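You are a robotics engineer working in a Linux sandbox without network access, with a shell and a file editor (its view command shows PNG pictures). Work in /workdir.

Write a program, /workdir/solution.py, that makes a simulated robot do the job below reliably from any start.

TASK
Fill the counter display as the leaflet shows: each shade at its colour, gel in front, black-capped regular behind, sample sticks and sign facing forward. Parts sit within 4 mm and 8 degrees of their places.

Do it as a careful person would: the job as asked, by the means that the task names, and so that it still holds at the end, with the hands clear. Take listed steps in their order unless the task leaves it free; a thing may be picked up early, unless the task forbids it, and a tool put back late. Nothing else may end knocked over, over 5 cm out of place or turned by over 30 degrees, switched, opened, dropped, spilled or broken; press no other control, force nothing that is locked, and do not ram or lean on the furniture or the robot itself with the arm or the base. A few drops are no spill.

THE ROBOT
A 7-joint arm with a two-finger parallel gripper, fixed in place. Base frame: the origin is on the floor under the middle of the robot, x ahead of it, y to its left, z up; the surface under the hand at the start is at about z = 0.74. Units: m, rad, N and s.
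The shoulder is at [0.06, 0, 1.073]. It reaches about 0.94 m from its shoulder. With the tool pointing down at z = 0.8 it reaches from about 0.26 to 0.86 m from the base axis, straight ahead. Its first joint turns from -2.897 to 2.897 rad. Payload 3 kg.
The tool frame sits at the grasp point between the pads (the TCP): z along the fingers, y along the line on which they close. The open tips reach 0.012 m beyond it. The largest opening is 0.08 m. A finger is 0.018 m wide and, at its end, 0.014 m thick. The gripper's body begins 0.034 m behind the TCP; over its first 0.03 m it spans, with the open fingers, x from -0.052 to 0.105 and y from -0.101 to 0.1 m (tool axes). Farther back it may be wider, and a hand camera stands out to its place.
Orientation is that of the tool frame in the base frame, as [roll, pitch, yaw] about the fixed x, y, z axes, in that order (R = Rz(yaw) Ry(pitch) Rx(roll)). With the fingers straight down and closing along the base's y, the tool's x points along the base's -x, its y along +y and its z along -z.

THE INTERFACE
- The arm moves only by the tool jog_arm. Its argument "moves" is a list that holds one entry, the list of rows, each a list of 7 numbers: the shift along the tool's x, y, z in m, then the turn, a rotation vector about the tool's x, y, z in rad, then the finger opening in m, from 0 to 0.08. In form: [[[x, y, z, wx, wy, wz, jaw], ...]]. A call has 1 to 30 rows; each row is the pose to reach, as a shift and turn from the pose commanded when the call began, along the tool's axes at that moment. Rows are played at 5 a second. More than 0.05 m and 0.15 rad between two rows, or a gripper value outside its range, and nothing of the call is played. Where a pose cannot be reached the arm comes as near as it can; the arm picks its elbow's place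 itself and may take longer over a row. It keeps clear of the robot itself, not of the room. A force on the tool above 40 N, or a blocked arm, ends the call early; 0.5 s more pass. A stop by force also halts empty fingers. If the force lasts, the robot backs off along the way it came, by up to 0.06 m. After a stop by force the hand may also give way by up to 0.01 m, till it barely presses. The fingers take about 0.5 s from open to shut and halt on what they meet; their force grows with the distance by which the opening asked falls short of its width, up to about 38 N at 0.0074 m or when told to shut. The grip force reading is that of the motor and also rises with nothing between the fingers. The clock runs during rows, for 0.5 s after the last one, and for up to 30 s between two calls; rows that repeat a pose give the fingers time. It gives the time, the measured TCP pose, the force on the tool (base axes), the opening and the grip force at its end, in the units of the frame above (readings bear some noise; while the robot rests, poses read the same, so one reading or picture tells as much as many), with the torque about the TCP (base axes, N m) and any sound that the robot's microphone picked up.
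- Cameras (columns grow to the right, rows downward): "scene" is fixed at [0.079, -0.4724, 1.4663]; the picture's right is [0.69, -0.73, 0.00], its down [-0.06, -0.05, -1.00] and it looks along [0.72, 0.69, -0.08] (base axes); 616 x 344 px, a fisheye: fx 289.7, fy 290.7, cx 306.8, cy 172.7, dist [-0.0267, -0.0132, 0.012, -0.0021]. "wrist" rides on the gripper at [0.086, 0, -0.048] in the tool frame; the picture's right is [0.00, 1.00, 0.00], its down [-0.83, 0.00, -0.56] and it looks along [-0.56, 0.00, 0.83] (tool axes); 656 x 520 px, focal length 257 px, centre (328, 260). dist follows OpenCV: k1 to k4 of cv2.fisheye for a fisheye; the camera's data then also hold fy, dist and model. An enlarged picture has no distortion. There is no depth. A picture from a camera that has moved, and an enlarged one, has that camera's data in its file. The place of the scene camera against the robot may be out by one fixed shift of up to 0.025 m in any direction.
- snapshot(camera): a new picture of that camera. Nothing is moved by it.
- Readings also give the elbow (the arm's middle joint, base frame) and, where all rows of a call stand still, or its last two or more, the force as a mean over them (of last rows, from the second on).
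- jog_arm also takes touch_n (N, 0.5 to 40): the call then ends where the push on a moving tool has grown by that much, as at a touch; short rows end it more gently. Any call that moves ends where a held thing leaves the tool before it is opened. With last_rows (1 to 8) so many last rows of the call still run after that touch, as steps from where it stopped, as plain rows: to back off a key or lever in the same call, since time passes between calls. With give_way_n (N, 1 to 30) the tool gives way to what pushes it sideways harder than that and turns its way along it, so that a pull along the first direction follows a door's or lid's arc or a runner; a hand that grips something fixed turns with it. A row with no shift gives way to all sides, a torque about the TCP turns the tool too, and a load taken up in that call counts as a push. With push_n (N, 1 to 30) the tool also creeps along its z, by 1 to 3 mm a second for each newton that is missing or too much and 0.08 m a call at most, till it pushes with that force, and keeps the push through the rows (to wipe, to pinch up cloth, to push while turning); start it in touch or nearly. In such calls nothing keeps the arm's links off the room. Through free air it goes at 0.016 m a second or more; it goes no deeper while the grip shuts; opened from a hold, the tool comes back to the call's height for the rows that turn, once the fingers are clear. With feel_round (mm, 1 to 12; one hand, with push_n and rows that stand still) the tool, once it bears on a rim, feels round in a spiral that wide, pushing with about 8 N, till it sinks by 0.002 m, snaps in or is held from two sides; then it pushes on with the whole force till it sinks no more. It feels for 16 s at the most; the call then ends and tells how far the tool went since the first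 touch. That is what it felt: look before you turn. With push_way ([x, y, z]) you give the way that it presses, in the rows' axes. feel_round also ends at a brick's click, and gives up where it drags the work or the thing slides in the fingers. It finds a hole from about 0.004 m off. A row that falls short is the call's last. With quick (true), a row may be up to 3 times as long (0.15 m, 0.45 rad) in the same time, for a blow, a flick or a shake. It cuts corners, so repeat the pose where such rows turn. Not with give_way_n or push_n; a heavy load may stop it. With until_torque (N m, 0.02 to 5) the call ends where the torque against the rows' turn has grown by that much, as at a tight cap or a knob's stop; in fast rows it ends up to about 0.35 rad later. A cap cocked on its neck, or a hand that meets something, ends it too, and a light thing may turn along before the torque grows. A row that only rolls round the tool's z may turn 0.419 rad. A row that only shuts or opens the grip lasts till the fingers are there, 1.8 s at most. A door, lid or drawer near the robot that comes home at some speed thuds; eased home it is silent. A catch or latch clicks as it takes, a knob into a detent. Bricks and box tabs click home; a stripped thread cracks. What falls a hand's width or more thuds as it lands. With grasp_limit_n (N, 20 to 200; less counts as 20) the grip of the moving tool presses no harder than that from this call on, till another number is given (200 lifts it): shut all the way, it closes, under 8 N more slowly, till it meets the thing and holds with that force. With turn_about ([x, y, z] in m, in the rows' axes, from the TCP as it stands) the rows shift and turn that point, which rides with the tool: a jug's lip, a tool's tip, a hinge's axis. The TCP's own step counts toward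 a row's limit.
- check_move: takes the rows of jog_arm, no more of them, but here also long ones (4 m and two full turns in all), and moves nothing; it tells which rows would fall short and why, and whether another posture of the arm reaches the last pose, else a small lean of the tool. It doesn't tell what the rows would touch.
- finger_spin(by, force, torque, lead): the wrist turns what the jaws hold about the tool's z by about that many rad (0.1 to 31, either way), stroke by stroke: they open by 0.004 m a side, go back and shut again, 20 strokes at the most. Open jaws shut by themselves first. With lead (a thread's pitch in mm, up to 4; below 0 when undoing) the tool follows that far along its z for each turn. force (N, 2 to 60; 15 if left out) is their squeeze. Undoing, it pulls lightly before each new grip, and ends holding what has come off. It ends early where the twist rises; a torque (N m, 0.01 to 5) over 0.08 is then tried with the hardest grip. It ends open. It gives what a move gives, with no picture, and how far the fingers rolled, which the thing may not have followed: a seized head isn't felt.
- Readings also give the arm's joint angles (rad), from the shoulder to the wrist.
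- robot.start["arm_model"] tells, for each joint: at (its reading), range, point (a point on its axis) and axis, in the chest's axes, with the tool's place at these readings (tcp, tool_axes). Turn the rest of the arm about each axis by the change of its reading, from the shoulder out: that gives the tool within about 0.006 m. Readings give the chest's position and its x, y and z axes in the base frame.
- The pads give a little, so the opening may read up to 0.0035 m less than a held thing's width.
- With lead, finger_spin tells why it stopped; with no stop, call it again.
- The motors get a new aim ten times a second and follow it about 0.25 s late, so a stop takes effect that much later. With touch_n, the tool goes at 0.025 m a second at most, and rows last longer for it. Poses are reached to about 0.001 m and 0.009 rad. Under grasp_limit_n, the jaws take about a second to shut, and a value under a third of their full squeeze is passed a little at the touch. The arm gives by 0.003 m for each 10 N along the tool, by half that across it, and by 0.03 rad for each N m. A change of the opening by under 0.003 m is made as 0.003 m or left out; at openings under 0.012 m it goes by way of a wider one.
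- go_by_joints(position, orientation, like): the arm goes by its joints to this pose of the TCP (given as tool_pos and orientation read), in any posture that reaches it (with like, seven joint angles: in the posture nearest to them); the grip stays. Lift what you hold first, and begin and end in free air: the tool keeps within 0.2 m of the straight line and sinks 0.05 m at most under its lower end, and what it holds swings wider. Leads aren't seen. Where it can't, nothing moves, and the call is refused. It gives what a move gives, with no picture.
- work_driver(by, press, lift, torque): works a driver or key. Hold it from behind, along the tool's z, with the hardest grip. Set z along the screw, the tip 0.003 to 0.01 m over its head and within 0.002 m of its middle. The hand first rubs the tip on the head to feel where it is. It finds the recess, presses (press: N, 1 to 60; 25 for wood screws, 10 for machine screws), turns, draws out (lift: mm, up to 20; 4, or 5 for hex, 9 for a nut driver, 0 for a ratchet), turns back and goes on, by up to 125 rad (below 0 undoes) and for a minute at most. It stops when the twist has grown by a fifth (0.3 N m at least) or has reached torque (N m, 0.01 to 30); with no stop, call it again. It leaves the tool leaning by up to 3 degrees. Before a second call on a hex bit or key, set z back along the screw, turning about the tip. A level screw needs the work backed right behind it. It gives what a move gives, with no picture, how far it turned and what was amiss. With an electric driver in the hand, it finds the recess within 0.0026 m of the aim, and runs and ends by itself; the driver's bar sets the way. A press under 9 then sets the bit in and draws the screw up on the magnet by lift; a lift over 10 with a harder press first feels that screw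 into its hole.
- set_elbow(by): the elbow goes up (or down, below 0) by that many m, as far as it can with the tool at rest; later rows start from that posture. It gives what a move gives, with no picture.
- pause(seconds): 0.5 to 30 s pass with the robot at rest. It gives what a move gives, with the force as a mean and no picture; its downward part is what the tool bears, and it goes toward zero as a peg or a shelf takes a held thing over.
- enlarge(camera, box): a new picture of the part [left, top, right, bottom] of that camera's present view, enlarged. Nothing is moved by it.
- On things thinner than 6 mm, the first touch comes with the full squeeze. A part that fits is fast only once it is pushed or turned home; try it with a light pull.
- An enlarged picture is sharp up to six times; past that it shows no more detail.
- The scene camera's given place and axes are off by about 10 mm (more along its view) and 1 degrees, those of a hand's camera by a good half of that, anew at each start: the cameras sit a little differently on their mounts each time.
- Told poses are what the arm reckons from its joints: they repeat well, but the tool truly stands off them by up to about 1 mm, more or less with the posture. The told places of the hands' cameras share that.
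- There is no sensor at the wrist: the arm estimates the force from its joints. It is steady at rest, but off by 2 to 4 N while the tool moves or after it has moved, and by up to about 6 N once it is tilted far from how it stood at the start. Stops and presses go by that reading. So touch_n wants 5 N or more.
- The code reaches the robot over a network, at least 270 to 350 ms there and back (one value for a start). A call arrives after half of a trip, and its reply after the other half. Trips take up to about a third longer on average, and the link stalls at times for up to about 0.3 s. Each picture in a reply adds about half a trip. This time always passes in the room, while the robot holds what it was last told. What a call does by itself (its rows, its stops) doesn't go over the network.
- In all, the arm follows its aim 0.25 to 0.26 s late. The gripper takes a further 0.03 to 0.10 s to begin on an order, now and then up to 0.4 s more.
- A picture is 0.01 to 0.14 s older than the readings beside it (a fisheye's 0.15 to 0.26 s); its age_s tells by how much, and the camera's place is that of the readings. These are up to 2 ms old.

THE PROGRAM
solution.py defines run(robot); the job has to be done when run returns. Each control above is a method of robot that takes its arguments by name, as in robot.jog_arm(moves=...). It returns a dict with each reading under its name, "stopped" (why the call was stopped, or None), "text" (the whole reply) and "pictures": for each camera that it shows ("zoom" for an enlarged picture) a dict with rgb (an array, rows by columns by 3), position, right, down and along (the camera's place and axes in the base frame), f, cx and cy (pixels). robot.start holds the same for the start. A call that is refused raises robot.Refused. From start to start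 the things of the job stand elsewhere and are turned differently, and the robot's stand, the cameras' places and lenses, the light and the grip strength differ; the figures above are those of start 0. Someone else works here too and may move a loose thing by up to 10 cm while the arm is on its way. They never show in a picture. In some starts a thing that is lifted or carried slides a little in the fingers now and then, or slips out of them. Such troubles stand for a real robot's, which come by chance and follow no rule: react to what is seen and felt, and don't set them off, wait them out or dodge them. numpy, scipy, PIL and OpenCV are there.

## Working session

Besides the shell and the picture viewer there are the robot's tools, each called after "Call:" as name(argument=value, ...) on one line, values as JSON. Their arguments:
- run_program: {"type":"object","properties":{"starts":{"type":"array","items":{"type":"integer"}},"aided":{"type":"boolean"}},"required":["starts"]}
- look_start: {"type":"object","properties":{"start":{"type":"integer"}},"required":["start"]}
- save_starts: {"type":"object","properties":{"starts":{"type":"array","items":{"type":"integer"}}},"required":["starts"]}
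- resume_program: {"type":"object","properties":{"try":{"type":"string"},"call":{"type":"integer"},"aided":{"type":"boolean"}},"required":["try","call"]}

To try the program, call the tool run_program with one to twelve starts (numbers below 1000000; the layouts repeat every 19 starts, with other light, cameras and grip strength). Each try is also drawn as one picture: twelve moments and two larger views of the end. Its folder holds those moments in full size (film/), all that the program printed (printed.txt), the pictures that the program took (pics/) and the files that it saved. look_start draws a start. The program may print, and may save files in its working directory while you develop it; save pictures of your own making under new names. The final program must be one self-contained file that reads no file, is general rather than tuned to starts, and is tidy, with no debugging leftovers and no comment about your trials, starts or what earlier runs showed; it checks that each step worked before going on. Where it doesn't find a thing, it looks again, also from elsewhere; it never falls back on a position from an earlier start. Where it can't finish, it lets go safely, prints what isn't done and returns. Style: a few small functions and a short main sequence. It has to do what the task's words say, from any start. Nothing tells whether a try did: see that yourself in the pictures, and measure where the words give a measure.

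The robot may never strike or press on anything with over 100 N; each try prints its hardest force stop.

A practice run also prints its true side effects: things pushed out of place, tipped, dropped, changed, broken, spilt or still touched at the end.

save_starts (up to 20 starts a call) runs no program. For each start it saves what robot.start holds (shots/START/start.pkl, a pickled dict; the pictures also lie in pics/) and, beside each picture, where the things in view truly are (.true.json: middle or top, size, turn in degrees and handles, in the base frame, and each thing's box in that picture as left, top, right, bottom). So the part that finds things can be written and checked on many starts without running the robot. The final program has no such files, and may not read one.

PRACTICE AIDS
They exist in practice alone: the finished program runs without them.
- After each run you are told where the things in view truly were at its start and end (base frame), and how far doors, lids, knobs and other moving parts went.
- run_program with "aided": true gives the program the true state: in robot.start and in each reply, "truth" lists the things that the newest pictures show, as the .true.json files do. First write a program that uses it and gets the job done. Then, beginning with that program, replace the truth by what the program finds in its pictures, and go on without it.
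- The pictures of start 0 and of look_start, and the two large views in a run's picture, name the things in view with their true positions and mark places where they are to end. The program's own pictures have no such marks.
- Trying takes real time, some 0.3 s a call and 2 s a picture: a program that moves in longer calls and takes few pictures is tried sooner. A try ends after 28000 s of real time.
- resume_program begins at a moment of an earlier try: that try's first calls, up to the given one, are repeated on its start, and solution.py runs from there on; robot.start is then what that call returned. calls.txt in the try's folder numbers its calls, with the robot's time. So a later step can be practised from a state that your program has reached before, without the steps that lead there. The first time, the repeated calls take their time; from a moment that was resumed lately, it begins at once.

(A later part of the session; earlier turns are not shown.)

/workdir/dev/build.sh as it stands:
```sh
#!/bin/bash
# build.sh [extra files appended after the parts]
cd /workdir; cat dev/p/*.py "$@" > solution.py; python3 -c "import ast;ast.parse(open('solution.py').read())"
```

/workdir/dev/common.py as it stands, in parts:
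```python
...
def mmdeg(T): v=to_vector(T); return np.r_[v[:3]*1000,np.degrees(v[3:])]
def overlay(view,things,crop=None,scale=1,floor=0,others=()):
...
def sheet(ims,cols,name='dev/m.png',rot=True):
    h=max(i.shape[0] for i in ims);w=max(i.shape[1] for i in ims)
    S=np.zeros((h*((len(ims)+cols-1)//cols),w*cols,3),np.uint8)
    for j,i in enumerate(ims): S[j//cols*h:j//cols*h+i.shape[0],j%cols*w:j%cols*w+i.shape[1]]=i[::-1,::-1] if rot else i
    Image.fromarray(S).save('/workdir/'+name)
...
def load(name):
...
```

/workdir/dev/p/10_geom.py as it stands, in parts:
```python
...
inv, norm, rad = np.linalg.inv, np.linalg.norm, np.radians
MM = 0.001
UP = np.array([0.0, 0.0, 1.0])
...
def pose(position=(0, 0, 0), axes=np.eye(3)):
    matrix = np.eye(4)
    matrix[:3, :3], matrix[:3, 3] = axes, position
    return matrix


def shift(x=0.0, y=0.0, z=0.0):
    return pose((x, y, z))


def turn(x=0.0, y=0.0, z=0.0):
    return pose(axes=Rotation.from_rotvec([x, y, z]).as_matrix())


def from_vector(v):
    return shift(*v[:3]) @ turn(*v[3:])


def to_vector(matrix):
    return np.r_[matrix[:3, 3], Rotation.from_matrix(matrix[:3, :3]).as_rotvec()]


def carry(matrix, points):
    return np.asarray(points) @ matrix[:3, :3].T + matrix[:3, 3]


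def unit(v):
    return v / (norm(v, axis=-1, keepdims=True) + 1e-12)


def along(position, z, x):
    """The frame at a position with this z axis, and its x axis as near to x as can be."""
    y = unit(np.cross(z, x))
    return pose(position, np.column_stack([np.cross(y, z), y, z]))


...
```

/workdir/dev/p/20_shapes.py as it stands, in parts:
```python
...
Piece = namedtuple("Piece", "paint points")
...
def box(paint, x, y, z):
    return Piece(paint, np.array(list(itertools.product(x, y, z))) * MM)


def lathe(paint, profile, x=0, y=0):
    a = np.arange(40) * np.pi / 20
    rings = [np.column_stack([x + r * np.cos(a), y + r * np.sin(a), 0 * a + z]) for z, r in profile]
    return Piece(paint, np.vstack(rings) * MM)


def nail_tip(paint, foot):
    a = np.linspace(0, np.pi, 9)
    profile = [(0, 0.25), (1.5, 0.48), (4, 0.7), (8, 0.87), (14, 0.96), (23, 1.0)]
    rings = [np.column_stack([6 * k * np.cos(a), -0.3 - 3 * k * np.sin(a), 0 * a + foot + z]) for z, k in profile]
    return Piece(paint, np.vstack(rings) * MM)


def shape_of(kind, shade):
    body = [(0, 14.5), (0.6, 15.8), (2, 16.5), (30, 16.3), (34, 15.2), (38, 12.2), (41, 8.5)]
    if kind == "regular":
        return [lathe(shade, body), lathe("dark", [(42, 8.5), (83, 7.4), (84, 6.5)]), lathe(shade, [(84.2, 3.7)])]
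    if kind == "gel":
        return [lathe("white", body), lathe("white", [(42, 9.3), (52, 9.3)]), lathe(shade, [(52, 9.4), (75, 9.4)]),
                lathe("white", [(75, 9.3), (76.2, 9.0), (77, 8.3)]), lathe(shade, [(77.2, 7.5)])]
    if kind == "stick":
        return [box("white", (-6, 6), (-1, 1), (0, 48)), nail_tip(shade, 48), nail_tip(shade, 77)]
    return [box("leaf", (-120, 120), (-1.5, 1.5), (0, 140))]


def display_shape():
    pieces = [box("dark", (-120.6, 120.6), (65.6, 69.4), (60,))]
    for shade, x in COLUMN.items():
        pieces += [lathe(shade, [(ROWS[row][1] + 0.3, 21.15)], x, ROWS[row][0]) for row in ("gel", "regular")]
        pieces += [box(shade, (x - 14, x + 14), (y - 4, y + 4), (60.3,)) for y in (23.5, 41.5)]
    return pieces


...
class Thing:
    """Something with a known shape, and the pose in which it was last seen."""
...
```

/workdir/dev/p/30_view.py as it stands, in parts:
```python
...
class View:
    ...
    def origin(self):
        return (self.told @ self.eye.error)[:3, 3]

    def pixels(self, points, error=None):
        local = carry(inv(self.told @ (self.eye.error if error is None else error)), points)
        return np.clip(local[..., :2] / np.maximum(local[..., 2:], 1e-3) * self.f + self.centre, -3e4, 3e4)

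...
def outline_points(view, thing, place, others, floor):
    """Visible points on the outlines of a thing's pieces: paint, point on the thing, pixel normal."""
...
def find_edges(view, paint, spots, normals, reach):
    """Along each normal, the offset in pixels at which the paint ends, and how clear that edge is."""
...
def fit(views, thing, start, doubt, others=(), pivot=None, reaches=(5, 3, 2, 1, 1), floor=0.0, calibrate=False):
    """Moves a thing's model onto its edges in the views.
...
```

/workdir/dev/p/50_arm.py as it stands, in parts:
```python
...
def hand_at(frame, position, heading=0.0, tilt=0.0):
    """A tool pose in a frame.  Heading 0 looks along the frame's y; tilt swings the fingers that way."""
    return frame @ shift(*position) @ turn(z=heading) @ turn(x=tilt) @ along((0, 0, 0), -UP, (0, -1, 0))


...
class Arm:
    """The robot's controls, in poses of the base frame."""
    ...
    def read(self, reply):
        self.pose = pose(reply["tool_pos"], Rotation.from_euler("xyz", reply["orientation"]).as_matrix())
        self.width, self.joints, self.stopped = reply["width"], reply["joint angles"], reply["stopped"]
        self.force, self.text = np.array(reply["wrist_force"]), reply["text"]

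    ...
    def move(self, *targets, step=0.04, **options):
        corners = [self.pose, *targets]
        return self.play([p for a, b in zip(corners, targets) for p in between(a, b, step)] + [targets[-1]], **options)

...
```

```bash
cd /workdir; cut -c1-420 runs/007_start9/printed.txt; cat > dev/t3.py <<'E'
exec(open('/workdir/dev/common.py').read())
d=load('runs/007_start9/out.pkl'); F=d['F']; ims=[]
def lying(c,az,h): a=F[:3,:3]@np.array([np.cos(az),np.sin(az),0]); return along(carry(F,c)-a*h/2,a,UP)
for key,k,sh,T,dbt,fl in (('gel','gel','purple',lying((-0.369,-0.066,0.016),np.pi,0.077),(3,3,3,3,3,.01),0),('reg','regular','yellow',F@shift(0.349,-0.117,0),(3,3,3,1,1,.01),0),('stick','stick','orange',F@shift(-0.228,0.1425,0.008),(2,2,2,3,3,3),0.764),('stick2','stick','purple',F@shift(0.185,0.1425,0.008),(2,2,2,3,3,3),0.764)):
    t=Thing(k,sh); t.pose,q=fit(d[key],t,T,dbt,floor=fl); print(key,q,mmdeg(inv(T)@t.pose))
    ims+=[overlay(v,[t],(490,480),1,fl) for v in d[key][:4]][:4 if k!='stick' else 2]
sheet(ims,4)
E
python3 dev/t3.py
```

```text
display [625.79 -89.5  740.18   0.09  -0.03 -90.18] 0.9679016874541453 [ 6.57 -4.46 -3.75 -0.03  0.65  0.8 ]
err [-0.28  0.11  0.64  0.02  0.07  0.17]
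trim [-0.28 -0.09  0.64  0.02  0.19  0.17] [-0.8  1.3 -0.5]
trim [ 0.7  -0.2  -0.65 -0.25 -0.33 -0.2 ] [-0.1  0.8 -0.9]
trim [-0.42 -0.49  0.05  0.07  0.19  0.27] [ 0.1  0.5 -0.4]
(0.3, 0, 0) [-0.29 -0.09  0.1   0.18 -0.21 -0.16] [ 0.1  0.8 -0.5]
(0.3, 0, 0) [ 0.43  0.3   0.01 -0.27 -0.1   0.01] [-0.3  1.  -0.8]
(-0.5, 0, 0) [ 0.03 -0.19  0.07  0.14  0.19  0.01] [ 0.1  1.3 -1. ]
(0, 0.3, 0) [ 0.21  0.11 -0.    0.14  0.19  0.01] [ 0.3  1.4 -1.1]
(0, -0.6, 0) [-0.38  0.21  0.14  0.07 -0.33  0.01] [ 0.1  1.5 -1.4]
(0, 0, -5) [-0.08  0.5  -0.2   0.09  0.19 -0.1 ] [ 0.3  1.6 -0.8]
(0, 0, -5) [-0.03  0.1   0.42 -0.27 -0.1   0.01] [-0.2  1.2 -0.6]
(0, 0, 10) [ 0.25 -1.1  -0.67 -0.27 -0.1   0.01] [ 0.   1.  -1.4]
(0.5, 0.5, 0) [-0.15  0.41  0.69  0.28 -0.21 -0.2 ] [ 0.   0.6 -0.9]
time_s: 102.1
tool_pos: [0.6262, -0.0898, 0.8896]
orientation: [-3.136, 0.405, 3.142]
wrist_force: [0.0, 0.6, -0.9]
ft_torque: [-0.12, -0.17, -0.06]
width: 0.08
gripper_force: 0.0
joint angles: [-0.25, 0.284, 0.119, 2.393, 0.264, 0.068, -0.398]
elbow: [0.2239, -0.0321, 1.3531]
joints allow a turn about the tool's z of: [3.142, -4.363]
chest position: [0.0001, 0.0, 1.073]
chest axes: [[1.0, 0.0, 0.0], [0.0, 1.0, 0.0], [0.0, 0.0, 1.0]]
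{'stopped': None, 'text': 'would fall short: row 2, 3 (row 2: the arm is stretched; short by 0.148 m and 0.0 rad; another posture of the arm reaches the last pose)', 'would fall short': 'row 2, 3 (row 2: the arm is stretched; short by 0.148 m and 0.0 rad; another posture of the arm reaches the last pose)', 'truth': [{'name': 'stepped counter display', 'centre': [0.625, -0.09, 0.774], 'size': [0.316, 0.159, 0.052], 'y
{'stopped': None, 'text': 'every row is in reach', 'every row is in reach': '', 'truth': [{'name': 'stepped counter display', 'centre': [0.625, -0.09, 0.774], 'size': [0.316, 0.159, 0.052], 'yaw': -90.0, 'tilt': 0, 'foot_top_z': [0.748, 0.8]}, {'name': 'pink gel tester', 'centre': [0.412, -0.296, 0.779], 'size': [0.033, 0.033, 0.077], 'yaw': -126.0, 'tilt': 0, 'foot_top_z': [0.74, 0.817]}, {'name': 'pink regular test
{'stopped': None, 'text': 'every row is in reach', 'every row is in reach': '', 'truth': [{'name': 'stepped counter display', 'centre': [0.625, -0.09, 0.774], 'size': [0.316, 0.159, 0.052], 'yaw': -90.0, 'tilt': 0, 'foot_top_z': [0.748, 0.8]}, {'name': 'pink gel tester', 'centre': [0.412, -0.296, 0.779], 'size': [0.033, 0.033, 0.077], 'yaw': -126.0, 'tilt': 0, 'foot_top_z': [0.74, 0.817]}, {'name': 'pink regular test
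gel 0.7138755980861244 [-0.03  0.52  0.23  1.92  0.36 -0.  ]
reg 0.44091360476663355 [ 0.83  1.6   1.36 -0.08 -1.38 -0.  ]
stick 0.572289156626506 [-0.8   1.82 -2.17  1.52  0.08  0.4 ]
stick2 0.5910543130990416 [-0.35  3.6  -1.93  1.98  0.21  0.36]
```

View /workdir/dev/m.png

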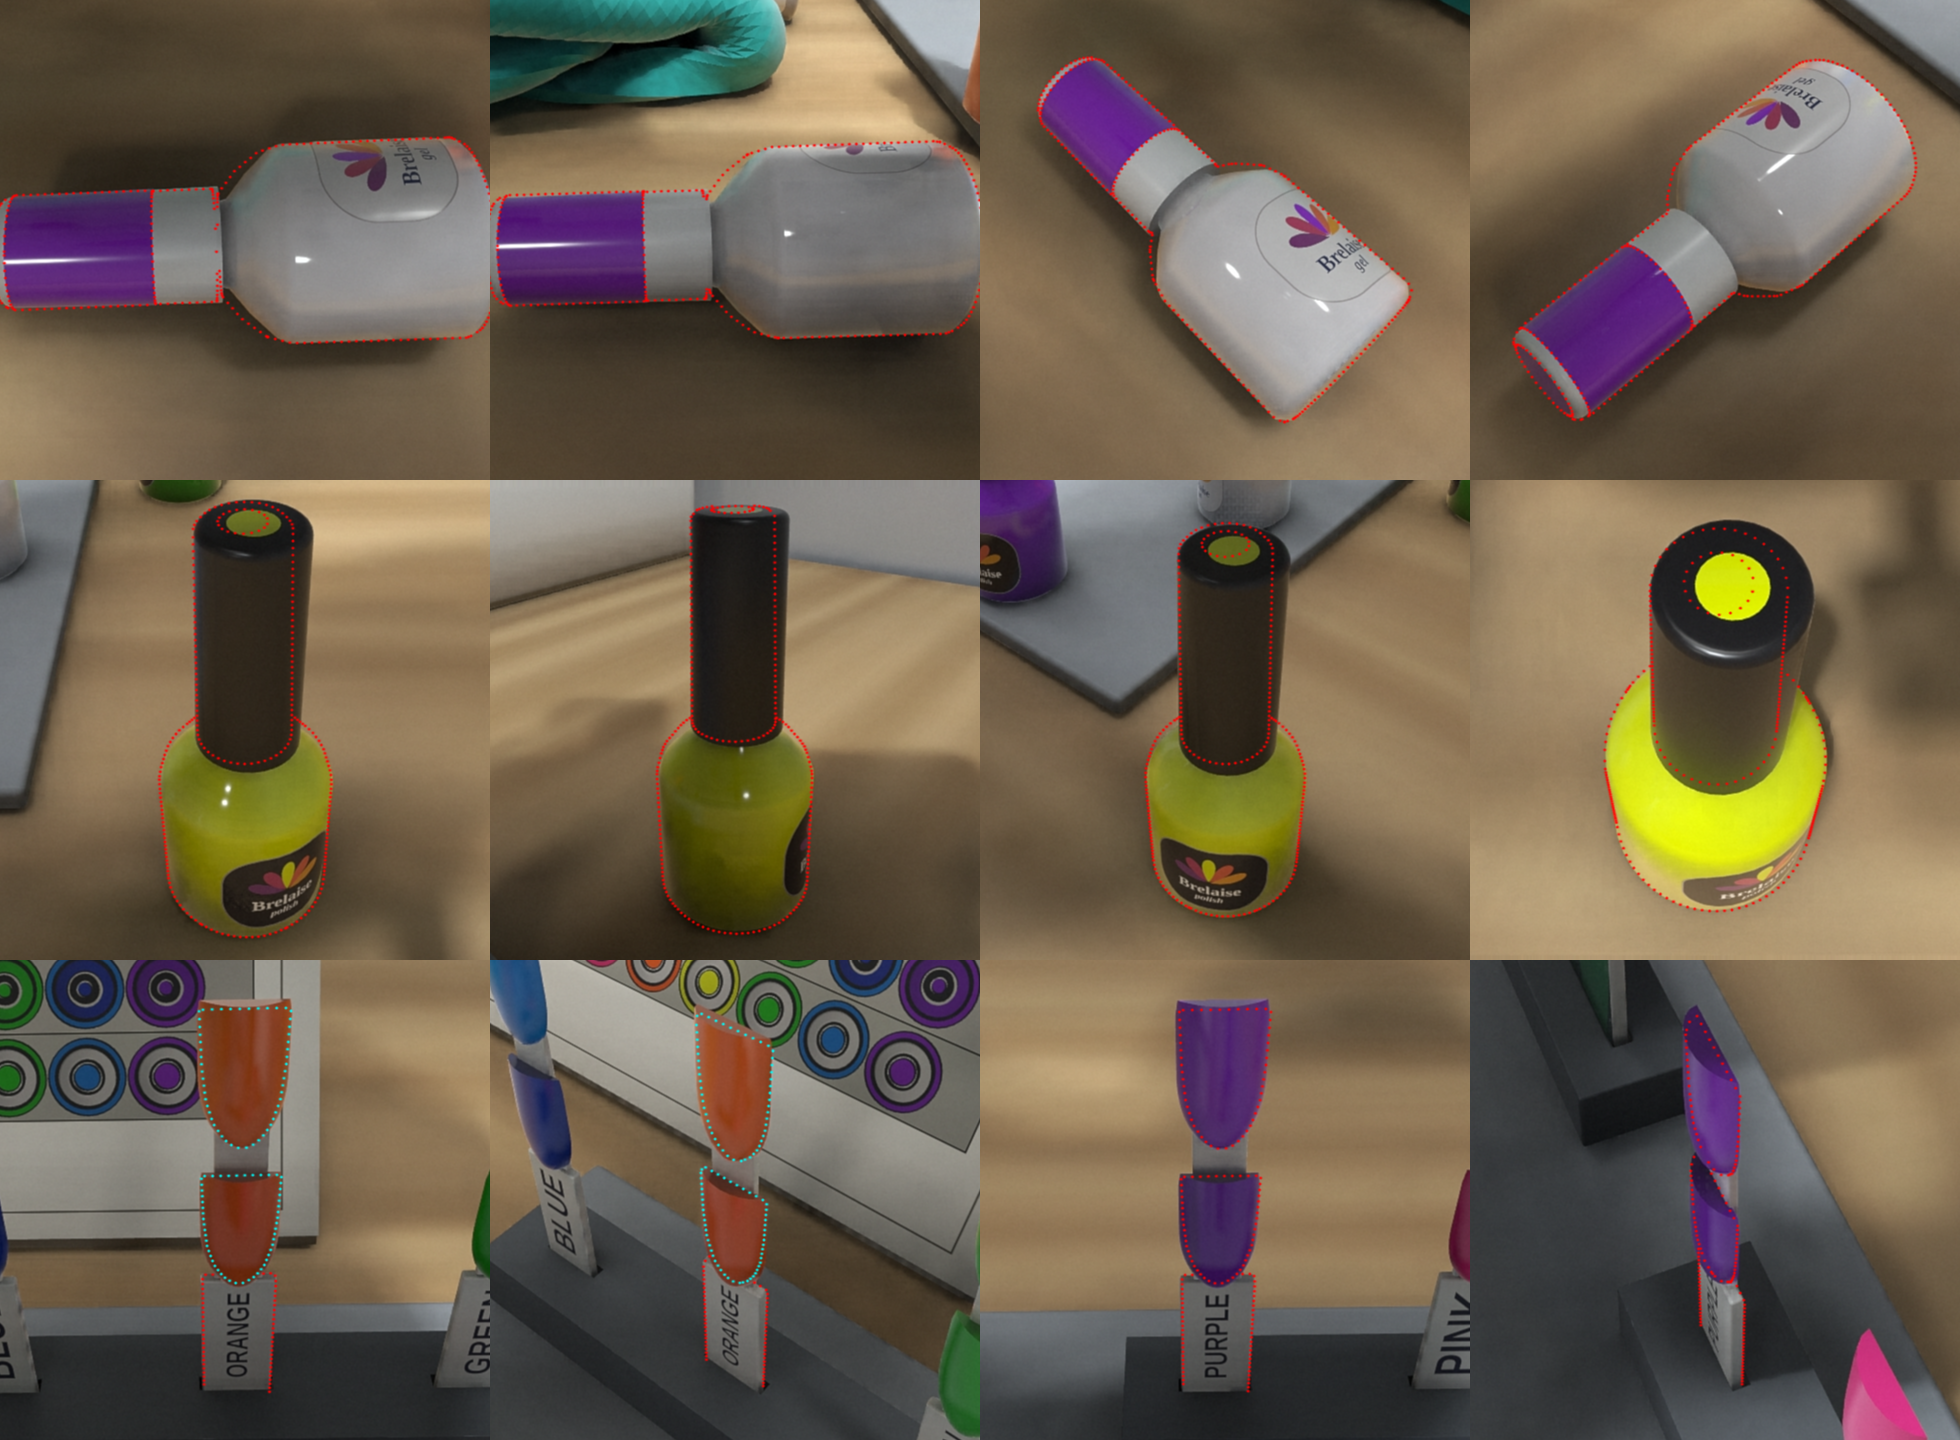

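```bash
cd /workdir; cat > dev/t4.py <<'E'
exec(open('/workdir/dev/common.py').read())
from scipy.optimize import least_squares
d=load('runs/007_start9/out.pkl'); F=d['F']; ims=[]
def lying(c,az,h): a=F[:3,:3]@np.array([np.cos(az),np.sin(az),0]); return along(carry(F,c)-a*h/2,a,UP)
def sd(P,U):
    H=cv2.convexHull(P.astype(np.float32))[:,0].astype(float); S=np.roll(H,-1,0)-H; N=unit(S[:,::-1]*[1,-1])
    return np.max(np.einsum('ijk,jk->ij',U[:,None]-H,N),1)
def shapefit(make,g,sets,sg):
    g=np.array(g,float); g0=g.copy(); Ts=[s[2] for s in sets]
    for reach in (2.5,1.5,1,0.7,0.5):
        obs=[]
        for j,(key,sh,_,fl,dbt) in enumerate(sets):
            t=Thing('gel',sh); t.pieces=[Piece(p.paint+'#%d'%i,p.points) for i,p in enumerate(make(g,sh))]
            for v in d[key]:
                sc=v.f*MM/norm(Ts[j][:3,3]-v.origin())
                for paint,P,N in outline_points(v,t,Ts[j],[],fl):
                    pn,i=paint.split('#'); S=v.pixels(carry(Ts[j],P)); o,c=find_edges(v,pn,S,N,max(2,reach*sc))
                    obs.append((j,v,int(i),(S+N*o[:,None])[c>0.3],sc))
        def res(x):
            r=[(x[:len(g)]-g0)/sg]; pcs=make(x[:len(g)],'pink')
            W=[sets[j][2]@from_vector(x[len(g)+6*j:][:6]*MM) for j in range(len(sets))]
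            for j in range(len(sets)): r.append(x[len(g)+6*j:][:6]/sets[j][4])
            for j,v,i,U,sc in obs:
                if len(U): r.append(sd(v.pixels(carry(W[j],pcs[i].points)),U)/sc*3)
            return np.concatenate(r)
        x=np.r_[g,np.concatenate([to_vector(inv(s[2])@T)/MM for s,T in zip(sets,Ts)])]
        s=least_squares(lambda y:res(y-100),x+100,loss='cauchy',f_scale=0.4*max(reach,1),diff_step=2e-4,max_nfev=15); x=s.x-100; g=x[:len(g)]
        Ts=[sets[j][2]@from_vector(x[len(g)+6*j:][:6]*MM) for j in range(len(sets))]
    print(g,x[len(g):],np.median(abs(s.fun))/3)
    for j,(key,sh,_,fl,dbt) in enumerate(sets):
        t=Thing('gel',sh); t.pieces=make(g,sh); t.pose=Ts[j]; ims.extend(overlay(v,[t],(400,480),1,fl) for v in d[key][:2 if len(sets)==1 else 1])
def body(g): return [(0,g[0]),(0.6,g[1]),(2,g[2]),(6,g[3]),(g[4],g[5]),(g[4]+3,g[6]),(g[4]+7,g[7]),(40,g[8])]
b0=[14.5,15.5,16.2,16.3,29,16.3,15,11.5,8]
shapefit(lambda g,s:[lathe('white',body(g)),lathe('white',[(g[9],g[10]),(g[11],g[10])]),lathe(s,[(g[11],g[12]),(g[13],g[14])]),lathe('white',[(g[13],g[14]-.1),(76.3,g[15]),(77,g[16])]),lathe(s,[(g[18],g[17])])],b0+[41.5,9.2,52,9.4,75,9.3,9,8.3,7.5,77.2],[('gel','purple',lying((-0.369,-0.066,0.016),np.pi,0.077)@from_vector([0,.0005,0,.033,0,0]),0,[3,3,3,50,50,.1])],2)
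shapefit(lambda g,s:[lathe(s,body(g)),lathe('dark',[(g[9],g[10]),(82.5,g[11]),(83.6,g[11]-.5),(84,g[12])]),lathe(s,[(g[14],g[13])])],b0+[41.5,9.2,8.6,7.3,4,84.2],[('reg','yellow',F@shift(0.349,-0.116,0),0,[3,3,.2,1,1,.1])],2)
def tip(s,foot,L,g):
    a=np.linspace(0,np.pi,9); pr=[(0,g[0]),(0.06,g[1]),(0.17,g[2]),(0.35,g[3]),(0.62,g[4]),(1,g[5])]
    return Piece(s,np.vstack([np.column_stack([k*np.cos(a),g[6]-g[7]*k/6*np.sin(a),0*a+foot+z*L]) for z,k in pr])*MM)
shapefit(lambda g,s:[box('white',(-g[8],g[8]),(-1,1),(0,g[9])),tip(s,g[10],g[11]-g[10],g),tip(s,g[12],100-g[12],g)],[1.5,2.9,4.2,5.2,5.8,6.2,-.5,3,6,45,45,69,75.5],[('stick','orange',F@shift(-0.2288,0.1435,0.008)@turn(x=.03),0.764,[3,3,1,40,40,40]),('stick2','purple',F@shift(0.185,0.145,0.008)@turn(x=.03),0.764,[3,3,1,40,40,40])],3)
sheet(ims,6)
E
python3 dev/t4.py
```

```text
[15.14 15.69 16.47 16.51 30.18 16.36 14.71 10.38  7.   40.89  9.52 51.69  9.49 74.84  9.13  8.67  7.41  7.5  77.2 ] [-0.1   0.03  0.49  1.37 10.32  0.  ] 0.07030208753764447
[14.43 15.   16.28 16.46 27.63 16.15 16.13 11.5   8.56 41.04  9.4   8.85  6.82  4.03 84.07] [ 0.46  0.45  1.27 -0.   -0.29 -0.  ] 0.10044660605512956
[ 2.2   3.19  4.85  5.99  6.19  6.05  0.06  3.56  6.12 45.12 46.41 69.75 76.34] [ -0.07   1.26  -0.98   7.83   1.62   5.39  -0.45   1.28  -0.95  10.05   1.56 -12.22] 0.10145696709200373
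```

View /workdir/dev/m.png

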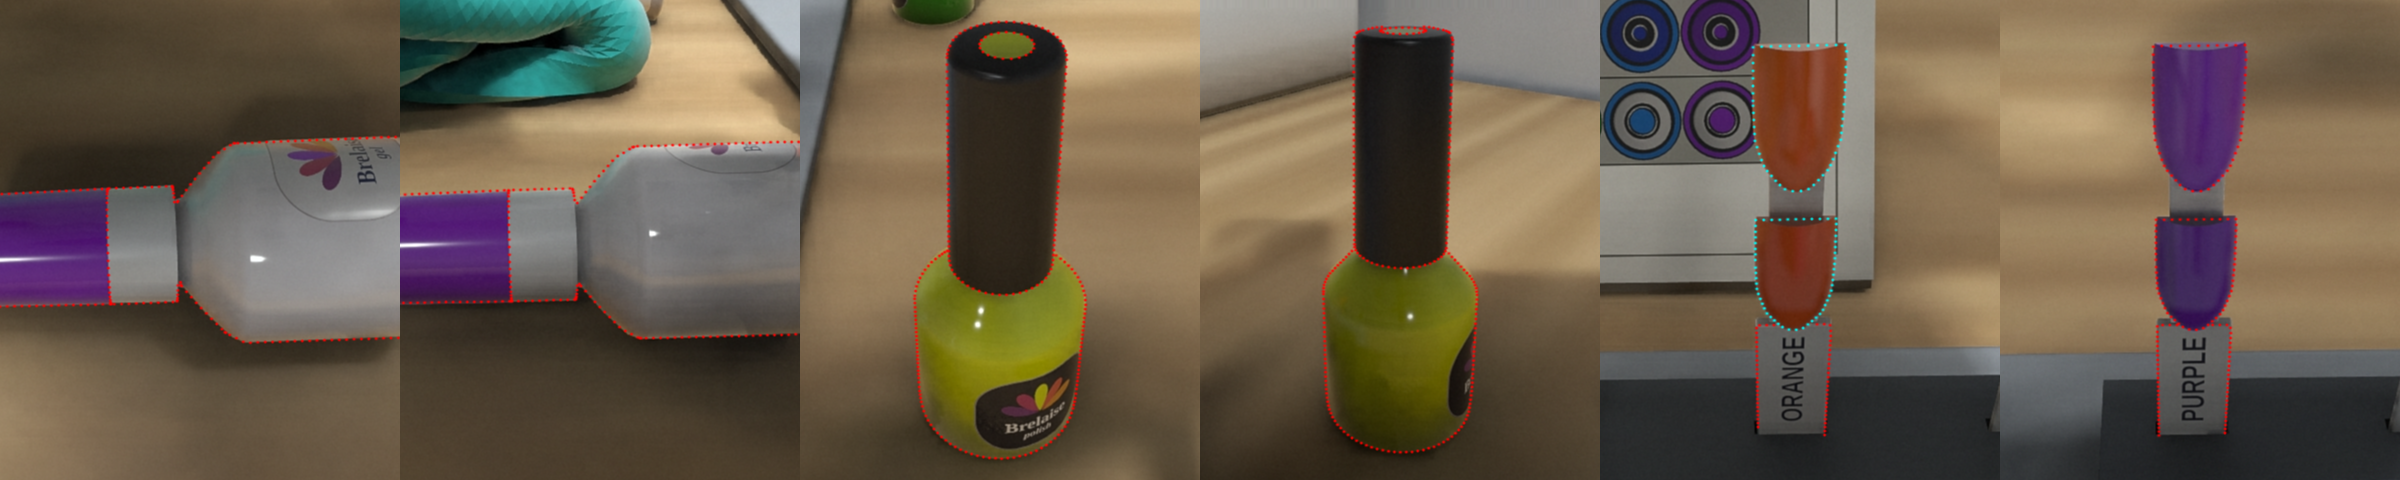

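```bash
cd /workdir; python3 - <<'E'
s=open('dev/p/20_shapes.py').read()
a=s.index('def nail_tip'); b=s.index('def display_shape')
s=s[:a]+'''def nail_tip(paint, foot):
    a = np.linspace(0, np.pi, 9)
    profile = [(0.2, 1.9), (1.6, 3.3), (4.2, 4.8), (8.4, 5.85), (14, 6.1), (24, 6.1)]
    rings = [np.column_stack([r * np.cos(a), -0.55 * r * np.sin(a), 0 * a + foot + z]) for z, r in profile]
    return Piece(paint, np.vstack(rings) * MM)


def shape_of(kind, shade):
    body = [(0, 15), (0.6, 15.7), (2, 16.45), (30, 16.4), (33, 14.8), (37, 10.7), (40.5, 7.2)]
    if kind == "regular":
        return [lathe(shade, body), lathe("dark", [(41, 9.45), (82.5, 8.85), (83.6, 8.3), (84, 7)]),
                lathe(shade, [(84.1, 4)])]
    if kind == "gel":
        return [lathe("white", body), lathe("white", [(41, 9.5), (51.7, 9.45)]), lathe(shade, [(51.7, 9.5), (75, 9.15)]),
                lathe("white", [(75, 9.1), (76.3, 8.7), (77, 7.6)]), lathe(shade, [(77.2, 7.5)])]
    if kind == "stick":
        return [box("white", (-6.05, 6.05), (-1, 1), (0, 45.7)), nail_tip(shade, 46), nail_tip(shade, 76)]
    return [box("leaf", (-120, 120), (-1.5,), (0, 140))]


'''+s[b:]
open('dev/p/20_shapes.py','w').write(s)
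E
cat > dev/x1.py <<'E'
def run(robot):
    np.set_printoptions(precision=2,suppress=True,linewidth=200)
    arm=Arm(robot); F=pose((0.625,-0.09,0.74))@turn(z=-np.pi/2)
    T=hand_at(F,(0.066,0.03,0.2),0,0.5); arm.move(T); foot=carry(inv(T)@F,(0.066,0.03,0.11))
    C=T.copy()
    def step(d,n=1,hold=0,**kw):
        nonlocal C
        N=F@shift(*np.array(d)*MM)@inv(F)@C; v=to_vector(inv(C)@N); j0=np.array(arm.joints)
        arm.read(robot.jog_arm(moves=[[[*map(float,v*min(k/n,1)),0.08] for k in range(1,n+hold+1)]],**kw)); C=N
        print(d,n,hold,'tcp',(inv(F)@(arm.pose-C))[:3,3]*1000,'foot',(inv(F)@(arm.pose-C)@np.r_[foot,1])[:3]*1000,np.rint((np.array(arm.joints)-j0)*1000),arm.force)
    step((0,0,0)); step((0,0,0),1,10)
    for i in range(8): step((0,0,-1))
    step((0,0,-5),10,touch_n=5);step((0,0,-5),10,touch_n=5)
    for i in range(6): step((0.25,0,0))
    for i in range(6): step((-0.25,0,0))
    for i in range(6): step((0,0.25,0))
    for i in range(6): step((0,-0.25,0))
    for i in range(5): step((0,0,6)); step((0.3,0,-4),2); step((0,0,-2),4)
    for i in range(5): step((0,0,6)); step((0,0.3,-4),2); step((0,0,-2),4)
E
dev/build.sh dev/x_common.py dev/x1.py
```

```text
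(no output)
```

Call:
run_program(starts=[9], aided=true)

```text
start 9: the program ran to its end; ended at 88 s after 67 calls; force stops 0; side effects: none; picture: runs/008_start9/film.png
truly, at the start (base frame, m): stepped counter display middle [0.625, -0.09, 0.774], turned -90.0 degrees; pink gel tester middle [0.412, -0.296, 0.779], turned -126.0 degrees; pink regular tester middle [0.69, 0.115, 0.79], turned -90.0 degrees; pink sample stick middle [0.767, -0.318, 0.798], turned -90.0 degrees; orange gel tester middle [0.625, -0.358, 0.787], turned -124.0 degrees; orange regular tester middle [0.626, 0.197, 0.79], turned 15.0 degrees; orange sample stick middle [0.767, 0.138, 0.798], turned -90.0 degrees; yellow gel tester middle [0.56, 0.115, 0.787], turned -124.0 degrees; yellow regular tester middle [0.508, -0.439, 0.782], turned -64.0 degrees; yellow sample stick middle [0.767, -0.361, 0.798], turned -90.0 degrees; green gel tester middle [0.741, 0.279, 0.756], turned 178.0 degrees; green regular tester middle [0.693, -0.423, 0.782], turned -167.0 degrees; green sample stick middle [0.767, 0.095, 0.798], turned -90.0 degrees; blue gel tester middle [0.625, 0.115, 0.787], turned -107.0 degrees; blue regular tester middle [0.69, -0.295, 0.79], turned -73.0 degrees; blue sample stick middle [0.767, 0.181, 0.798], turned -90.0 degrees
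truly, at the end (base frame, m): stepped counter display middle [0.625, -0.09, 0.774], turned -90.0 degrees; pink gel tester middle [0.412, -0.296, 0.779], turned -126.0 degrees; pink sample stick middle [0.767, -0.318, 0.798], turned -90.0 degrees; orange gel tester middle [0.625, -0.358, 0.787], turned -124.0 degrees; orange sample stick middle [0.767, 0.138, 0.798], turned -90.0 degrees; yellow gel tester middle [0.56, 0.115, 0.787], turned -124.0 degrees; yellow regular tester middle [0.508, -0.439, 0.782], turned -64.0 degrees; yellow sample stick middle [0.767, -0.361, 0.798], turned -90.0 degrees; green regular tester middle [0.693, -0.423, 0.782], turned -167.0 degrees; green sample stick middle [0.767, 0.095, 0.798], turned -90.0 degrees; blue regular tester middle [0.69, -0.295, 0.79], turned -73.0 degrees; blue sample stick middle [0.767, 0.181, 0.798], turned -90.0 degrees; purple regular tester middle [0.547, -0.325, 0.79], turned -75.0 degrees; purple sample stick middle [0.767, -0.275, 0.798], turned -90.0 degrees; green header sign middle [0.777, -0.09, 0.818], turned -90.0 degrees; tester parts board middle [0.665, -0.09, 0.752], turned -90.0 degrees
  -7. -14.] [ 0.2  1.4 -0.2]
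(0, 0, -2) 4 0 tcp [ 0.3 -0.6 -0.2] foot [ 0.18 -0.33 -0.2 ] [-6.  6.  5. -2.  7. -5. -7.] [ 0.4  1.3 -0.4]
(0, 0, 6) 1 0 tcp [ 0.1 -0.8 -0.1] foot [-0.02 -0.53 -0.1 ] [ 14. -14. -16.   4. -21.  12.  21.] [ 0.3  1.3 -1.2]
(0.3, 0, -4) 2 0 tcp [ 0.2 -0.7  0. ] foot [-0.08 -0.43  0.  ] [-10.   8.  11.  -2.  14.  -7. -14.] [ 0.2  1.6 -1.2]
(0, 0, -2) 4 0 tcp [ 0.2 -0.6  0.1] foot [ 0.08 -0.33  0.1 ] [-4.  6.  5. -2.  5. -3. -7.] [ 0.1  1.5 -1.2]
(0, 0, 6) 1 0 tcp [ 0.3 -0.8 -0.7] foot [ 0.18 -0.53 -0.7 ] [ 11. -13. -14.   4. -18.  10.  18.] [-0.2  1.5 -0.8]
(0.3, 0, -4) 2 0 tcp [ 0.4 -1.1 -0.6] foot [ 0.12 -0.83 -0.6 ] [ -9.   9.  10.  -4.  14.  -7. -13.] [-0.2  1.9 -0.3]
(0, 0, -2) 4 0 tcp [ 0.2 -0.7 -0.5] foot [ 0.08 -0.43 -0.5 ] [-3.  4.  7.  0.  6. -5. -7.] [ 0.3  1.7 -0.3]
(0, 0, 6) 1 0 tcp [ 0.4 -0.9 -0.2] foot [ 0.28 -0.63 -0.2 ] [ 10. -14. -17.   4. -21.  12.  20.] [-0.3  0.6 -0.8]
(0, 0.3, -4) 2 0 tcp [ 0.5 -0.5 -0.1] foot [ 0.22 -0.23 -0.1 ] [-7. 10.  9. -6. 12. -5. -9.] [ 0.1  0.4 -0.5]
(0, 0, -2) 4 0 tcp [ 0.3 -0.3 -0.6] foot [ 0.02 -0.03 -0.6 ] [-3.  5.  7. -1.  7. -5. -9.] [0.2 0.3 0. ]
(0, 0, 6) 1 0 tcp [ 0.6 -0.5 -0.7] foot [ 0.48 -0.23 -0.7 ] [ 10. -14. -16.   3. -21.  12.  21.] [ 0.1  0.3 -0.8]
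(0, 0.3, -4) 2 0 tcp [ 0.8 -0.6 -0.3] foot [ 0.52 -0.33 -0.3 ] [ -9.   9.  10.  -2.  14.  -9. -14.] [ 0.3  0.3 -0.5]
(0, 0, -2) 4 0 tcp [ 0.6 -0.6 -0.7] foot [ 0.32 -0.33 -0.7 ] [-3.  5.  7. -1.  5. -3. -7.] [ 0.3  0.1 -0.8]
(0, 0, 6) 1 0 tcp [ 0.6 -0.7 -0.4] foot [ 0.48 -0.43 -0.4 ] [ 12. -14. -17.   3. -21.  12.  21.] [-0.2  0.4 -1. ]
(0, 0.3, -4) 2 0 tcp [ 0.7  0.1 -0.8] foot [ 0.42  0.37 -0.8 ] [ -7.  13.  10.  -5.  12.  -7. -10.] [ 0.2  0.5 -0.4]
(0, 0, -2) 4 0 tcp [ 0.5  0.1 -0.6] foot [ 0.22  0.37 -0.6 ] [-5.  3.  6.  0.  7. -5. -7.] [ 0.4  0.9 -0.3]
(0, 0, 6) 1 0 tcp [ 0.8 -0.2 -0.7] foot [ 0.68  0.07 -0.7 ] [ 12. -12. -14.   3. -19.  10.  19.] [-0.3  0.7 -1.1]
(0, 0.3, -4) 2 0 tcp [ 0.8 -0.3 -0.5] foot [ 0.52 -0.03 -0.5 ] [ -9.   9.   8.  -1.  12.  -5. -12.] [-0.3  0.6 -0.4]
(0, 0, -2) 4 0 tcp [ 0.6 -0.3 -0.5] foot [ 0.32 -0.03 -0.5 ] [-3.  5.  7. -2.  7. -5. -7.] [-0.4  0.7 -0.3]
(0, 0, 6) 1 0 tcp [ 0.8 -0.3 -0.8] foot [ 0.68 -0.03 -0.8 ] [ 10. -14. -15.   3. -19.  10.  19.] [-0.2  0.7 -1. ]
(0, 0.3, -4) 2 0 tcp [ 0.5 -0.7 -0.9] foot [ 0.22 -0.43 -0.9 ] [ -8.   9.  10.  -3.  12.  -7. -14.] [-0.4  0.9 -0.8]
(0, 0, -2) 4 0 tcp [ 0.5 -0.6 -0.9] foot [ 0.22 -0.33 -0.9 ] [-4.  5.  7.  0.  7. -3. -5.] [-0.4  1.  -0.6]
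```

```bash
cd /workdir; cat runs/008_start9/printed.txt
```

```text
(0, 0, 0) 1 0 tcp [ 0.4 -0.8  0.4] foot [ 0.28 -0.53  0.4 ] [ 2.  0. -2.  2. -2. -2.  3.] [0.4 0.9 0.1]
(0, 0, 0) 1 10 tcp [ 0.4 -0.8  0.4] foot [ 0.12 -0.53  0.4 ] [0. 0. 0. 0. 0. 2. 0.] [0.5 0.8 0. ]
(0, 0, -1) 1 0 tcp [ 0.6 -1.   0.2] foot [ 0.48 -0.73  0.2 ] [-2.  2.  2.  0.  4. -4. -3.] [ 0.6  0.6 -0.2]
(0, 0, -1) 1 0 tcp [ 0.7 -0.8  0.2] foot [ 0.58 -0.53  0.2 ] [-1.  1.  4. -2.  3. -2. -4.] [ 0.6  0.5 -0.1]
(0, 0, -1) 1 0 tcp [ 0.2 -0.3 -0.1] foot [ 0.08 -0.03 -0.1 ] [-2.  6.  1. -2.  2. -1. -3.] [0.3 0.8 0. ]
(0, 0, -1) 1 0 tcp [ 0.3 -0.1 -0.3] foot [ 0.18  0.17 -0.3 ] [-2.  1.  4.  0.  5. -2. -4.] [ 0.1  0.7 -0.1]
(0, 0, -1) 1 0 tcp [ 0.4 -0.2 -0.2] foot [ 0.28  0.07 -0.2 ] [-2.  2.  2.  0.  4. -2. -3.] [ 0.   0.7 -0.2]
(0, 0, -1) 1 0 tcp [ 0.4 -0.1 -0.4] foot [ 0.12  0.17 -0.4 ] [-1.  2.  3. -2.  1. -2. -2.] [-0.1  0.9 -0.1]
(0, 0, -1) 1 0 tcp [ 0.4 -0.4 -0.3] foot [ 0.12 -0.13 -0.3 ] [-4.  3.  2.  0.  4. -1. -3.] [-0.4  0.4 -0.2]
(0, 0, -1) 1 0 tcp [ 0.5 -0.2 -0.1] foot [ 0.22  0.07 -0.1 ] [-2.  2.  3.  0.  3. -2. -4.] [-0.2  0.3 -0.1]
(0, 0, -5) 10 0 tcp [-0.  -0.3  0.1] foot [-0.12 -0.03  0.1 ] [ -8.  10.  13.  -3.  16. -11. -16.] [-0.1  0.2  0.5]
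(0, 0, -5) 10 0 tcp [ 0.6 -0.4 -0.1] foot [ 0.48 -0.13 -0.1 ] [-12.  13.  13.  -2.  19.  -8. -19.] [0.  0.6 0.1]
(0.25, 0, 0) 1 0 tcp [ 0.25 -0.5  -0.1 ] foot [ 0.13 -0.23 -0.1 ] [0. 0. 0. 0. 0. 0. 0.] [0.  0.7 0. ]
(0.25, 0, 0) 1 0 tcp [-0.  -0.5 -0.1] foot [-0.12 -0.23 -0.1 ] [0. 0. 0. 0. 0. 0. 0.] [0.  0.7 0.1]
(0.25, 0, 0) 1 0 tcp [ 0.95 -0.   -0.2 ] foot [ 0.67  0.27 -0.2 ] [-2.  1.  0. -2.  0.  1. -2.] [ 0.2  0.7 -0.1]
(0.25, 0, 0) 1 0 tcp [ 0.6 -0.1 -0.2] foot [ 0.48  0.17 -0.2 ] [ 0.  0.  0.  0.  0. -1.  0.] [0.1 0.8 0. ]
(0.25, 0, 0) 1 0 tcp [ 0.35 -0.1  -0.2 ] foot [ 0.07  0.17 -0.2 ] [0. 0. 0. 0. 0. 0. 0.] [ 0.2  0.7 -0.1]
(0.25, 0, 0) 1 0 tcp [ 0.2 -0.1 -0.2] foot [ 0.08  0.17 -0.2 ] [0. 0. 0. 0. 0. 0. 0.] [ 0.2  0.7 -0.1]
(-0.25, 0, 0) 1 0 tcp [ 0.35 -0.1  -0.2 ] foot [ 0.23  0.17 -0.2 ] [0. 0. 0. 0. 0. 0. 0.] [0.2 0.8 0. ]
(-0.25, 0, 0) 1 0 tcp [ 0.7 -0.1 -0.2] foot [ 0.58  0.17 -0.2 ] [0. 0. 0. 0. 0. 0. 0.] [ 0.2  0.7 -0.1]
(-0.25, 0, 0) 1 0 tcp [ 0.85 -0.1  -0.2 ] foot [ 0.73  0.17 -0.2 ] [0. 0. 0. 0. 0. 0. 0.] [0.2 0.7 0. ]
(-0.25, 0, 0) 1 0 tcp [ 1.2 -0.1 -0.2] foot [ 1.08  0.17 -0.2 ] [0. 0. 0. 0. 0. 0. 0.] [0.2 0.7 0. ]
(-0.25, 0, 0) 1 0 tcp [ 0.25 -0.3  -0.1 ] foot [ 0.13 -0.03 -0.1 ] [ 2. -1.  0.  2. -1.  0.  2.] [ 0.2  0.5 -0.1]
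(-0.25, 0, 0) 1 0 tcp [ 0.6 -0.3 -0.1] foot [ 0.48 -0.03 -0.1 ] [0. 0. 0. 0. 1. 0. 0.] [ 0.1  0.5 -0.2]
(0, 0.25, 0) 1 0 tcp [ 0.6  -0.55 -0.1 ] foot [ 0.48 -0.28 -0.1 ] [0. 0. 0. 0. 0. 0. 0.] [ 0.1  0.5 -0.2]
(0, 0.25, 0) 1 0 tcp [ 0.6 -0.8 -0.1] foot [ 0.48 -0.53 -0.1 ] [ 0.  0.  0.  0. -1.  0.  0.] [ 0.1  0.6 -0.1]
(0, 0.25, 0) 1 0 tcp [ 0.2  -0.25 -0.4 ] foot [ 0.08  0.02 -0.4 ] [ 1.  1. -1. -3. -2.  0.  4.] [0.  0.9 0. ]
(0, 0.25, 0) 1 0 tcp [ 0.2 -0.6 -0.3] foot [ 0.08 -0.33 -0.3 ] [0. 0. 0. 0. 0. 0. 0.] [0.  0.8 0.1]
(0, 0.25, 0) 1 0 tcp [ 0.2  -0.85 -0.3 ] foot [ 0.08 -0.58 -0.3 ] [0. 0. 0. 0. 0. 0. 0.] [0.  0.8 0.1]
(0, 0.25, 0) 1 0 tcp [ 0.2 -1.1 -0.3] foot [ 0.08 -0.83 -0.3 ] [0. 0. 0. 0. 0. 0. 0.] [0.  0.8 0.1]
(0, -0.25, 0) 1 0 tcp [ 0.2  -0.85 -0.3 ] foot [-0.08 -0.58 -0.3 ] [0. 0. 0. 0. 0. 0. 0.] [0.  0.9 0.1]
(0, -0.25, 0) 1 0 tcp [ 0.2 -0.6 -0.3] foot [ 0.08 -0.33 -0.3 ] [0. 0. 0. 0. 0. 0. 0.] [0.1 0.9 0.2]
(0, -0.25, 0) 1 0 tcp [ 0.2  -0.35 -0.3 ] foot [ 0.08 -0.08 -0.3 ] [0. 0. 0. 0. 0. 0. 0.] [0.  0.8 0.1]
(0, -0.25, 0) 1 0 tcp [ 0.2 -0.1 -0.3] foot [ 0.08  0.17 -0.3 ] [0. 0. 0. 0. 0. 0. 0.] [0.1 0.8 0.2]
(0, -0.25, 0) 1 0 tcp [ 0.6  -0.55 -0.2 ] foot [ 0.48 -0.28 -0.2 ] [-1. -1.  1.  3.  3.  0. -4.] [ 0.   0.7 -0.3]
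(0, -0.25, 0) 1 0 tcp [ 0.6 -0.2 -0.3] foot [ 0.48  0.07 -0.3 ] [ 0.  0.  0.  0. -1.  0.  0.] [ 0.   0.8 -0.3]
(0, 0, 6) 1 0 tcp [ 0.4 -0.5 -0.1] foot [ 0.28 -0.23 -0.1 ] [ 12. -14. -15.   4. -21.  10.  21.] [-0.6  0.8 -0.6]
(0.3, 0, -4) 2 0 tcp [ 1.  -0.5 -0.4] foot [ 0.8  -0.23 -0.4 ] [-11.  10.  12.  -4.  15.  -7. -14.] [-0.6  0.6 -0.4]
(0, 0, -2) 4 0 tcp [ 0.7 -0.4 -0.4] foot [ 0.58 -0.13 -0.4 ] [-3.  5.  5.  0.  7. -5. -9.] [-0.6  0.7 -0.1]
(0, 0, 6) 1 0 tcp [ 0.4 -0.5 -0.4] foot [ 0.28 -0.23 -0.4 ] [ 12. -15. -15.   4. -22.  12.  23.] [-0.4  0.1 -0.6]
(0.3, 0, -4) 2 0 tcp [ 0.6 -0.6 -0.2] foot [ 0.32 -0.33 -0.2 ] [ -9.   8.  10.  -2.  14.  -7. -14.] [-0.2  0.5 -0.3]
(0, 0, -2) 4 0 tcp [ 0.3 -0.3 -0.5] foot [ 0.18 -0.03 -0.5 ] [-5.  6.  7. -2.  7. -5. -7.] [ 0.2  0.8 -0.3]
(0, 0, 6) 1 0 tcp [ 0.1 -0.3 -0.2] foot [-0.02 -0.03 -0.2 ] [ 12. -14. -16.   4. -21.  12.  21.] [ 0.2  1.5 -0.4]
(0.3, 0, -4) 2 0 tcp [ 0.5 -0.5 -0.1] foot [ 0.22 -0.23 -0.1 ] [ -8.   8.  11.  -2.  14.  -7. -14.] [ 0.2  1.4 -0.2]
(0, 0, -2) 4 0 tcp [ 0.3 -0.6 -0.2] foot [ 0.18 -0.33 -0.2 ] [-6.  6.  5. -2.  7. -5. -7.] [ 0.4  1.3 -0.4]
(0, 0, 6) 1 0 tcp [ 0.1 -0.8 -0.1] foot [-0.02 -0.53 -0.1 ] [ 14. -14. -16.   4. -21.  12.  21.] [ 0.3  1.3 -1.2]
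(0.3, 0, -4) 2 0 tcp [ 0.2 -0.7  0. ] foot [-0.08 -0.43  0.  ] [-10.   8.  11.  -2.  14.  -7. -14.] [ 0.2  1.6 -1.2]
(0, 0, -2) 4 0 tcp [ 0.2 -0.6  0.1] foot [ 0.08 -0.33  0.1 ] [-4.  6.  5. -2.  5. -3. -7.] [ 0.1  1.5 -1.2]
(0, 0, 6) 1 0 tcp [ 0.3 -0.8 -0.7] foot [ 0.18 -0.53 -0.7 ] [ 11. -13. -14.   4. -18.  10.  18.] [-0.2  1.5 -0.8]
(0.3, 0, -4) 2 0 tcp [ 0.4 -1.1 -0.6] foot [ 0.12 -0.83 -0.6 ] [ -9.   9.  10.  -4.  14.  -7. -13.] [-0.2  1.9 -0.3]
(0, 0, -2) 4 0 tcp [ 0.2 -0.7 -0.5] foot [ 0.08 -0.43 -0.5 ] [-3.  4.  7.  0.  6. -5. -7.] [ 0.3  1.7 -0.3]
(0, 0, 6) 1 0 tcp [ 0.4 -0.9 -0.2] foot [ 0.28 -0.63 -0.2 ] [ 10. -14. -17.   4. -21.  12.  20.] [-0.3  0.6 -0.8]
(0, 0.3, -4) 2 0 tcp [ 0.5 -0.5 -0.1] foot [ 0.22 -0.23 -0.1 ] [-7. 10.  9. -6. 12. -5. -9.] [ 0.1  0.4 -0.5]
(0, 0, -2) 4 0 tcp [ 0.3 -0.3 -0.6] foot [ 0.02 -0.03 -0.6 ] [-3.  5.  7. -1.  7. -5. -9.] [0.2 0.3 0. ]
(0, 0, 6) 1 0 tcp [ 0.6 -0.5 -0.7] foot [ 0.48 -0.23 -0.7 ] [ 10. -14. -16.   3. -21.  12.  21.] [ 0.1  0.3 -0.8]
(0, 0.3, -4) 2 0 tcp [ 0.8 -0.6 -0.3] foot [ 0.52 -0.33 -0.3 ] [ -9.   9.  10.  -2.  14.  -9. -14.] [ 0.3  0.3 -0.5]
(0, 0, -2) 4 0 tcp [ 0.6 -0.6 -0.7] foot [ 0.32 -0.33 -0.7 ] [-3.  5.  7. -1.  5. -3. -7.] [ 0.3  0.1 -0.8]
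(0, 0, 6) 1 0 tcp [ 0.6 -0.7 -0.4] foot [ 0.48 -0.43 -0.4 ] [ 12. -14. -17.   3. -21.  12.  21.] [-0.2  0.4 -1. ]
(0, 0.3, -4) 2 0 tcp [ 0.7  0.1 -0.8] foot [ 0.42  0.37 -0.8 ] [ -7.  13.  10.  -5.  12.  -7. -10.] [ 0.2  0.5 -0.4]
(0, 0, -2) 4 0 tcp [ 0.5  0.1 -0.6] foot [ 0.22  0.37 -0.6 ] [-5.  3.  6.  0.  7. -5. -7.] [ 0.4  0.9 -0.3]
(0, 0, 6) 1 0 tcp [ 0.8 -0.2 -0.7] foot [ 0.68  0.07 -0.7 ] [ 12. -12. -14.   3. -19.  10.  19.] [-0.3  0.7 -1.1]
(0, 0.3, -4) 2 0 tcp [ 0.8 -0.3 -0.5] foot [ 0.52 -0.03 -0.5 ] [ -9.   9.   8.  -1.  12.  -5. -12.] [-0.3  0.6 -0.4]
(0, 0, -2) 4 0 tcp [ 0.6 -0.3 -0.5] foot [ 0.32 -0.03 -0.5 ] [-3.  5.  7. -2.  7. -5. -7.] [-0.4  0.7 -0.3]
(0, 0, 6) 1 0 tcp [ 0.8 -0.3 -0.8] foot [ 0.68 -0.03 -0.8 ] [ 10. -14. -15.   3. -19.  10.  19.] [-0.2  0.7 -1. ]
(0, 0.3, -4) 2 0 tcp [ 0.5 -0.7 -0.9] foot [ 0.22 -0.43 -0.9 ] [ -8.   9.  10.  -3.  12.  -7. -14.] [-0.4  0.9 -0.8]
(0, 0, -2) 4 0 tcp [ 0.5 -0.6 -0.9] foot [ 0.22 -0.33 -0.9 ] [-4.  5.  7.  0.  7. -3. -5.] [-0.4  1.  -0.6]
```

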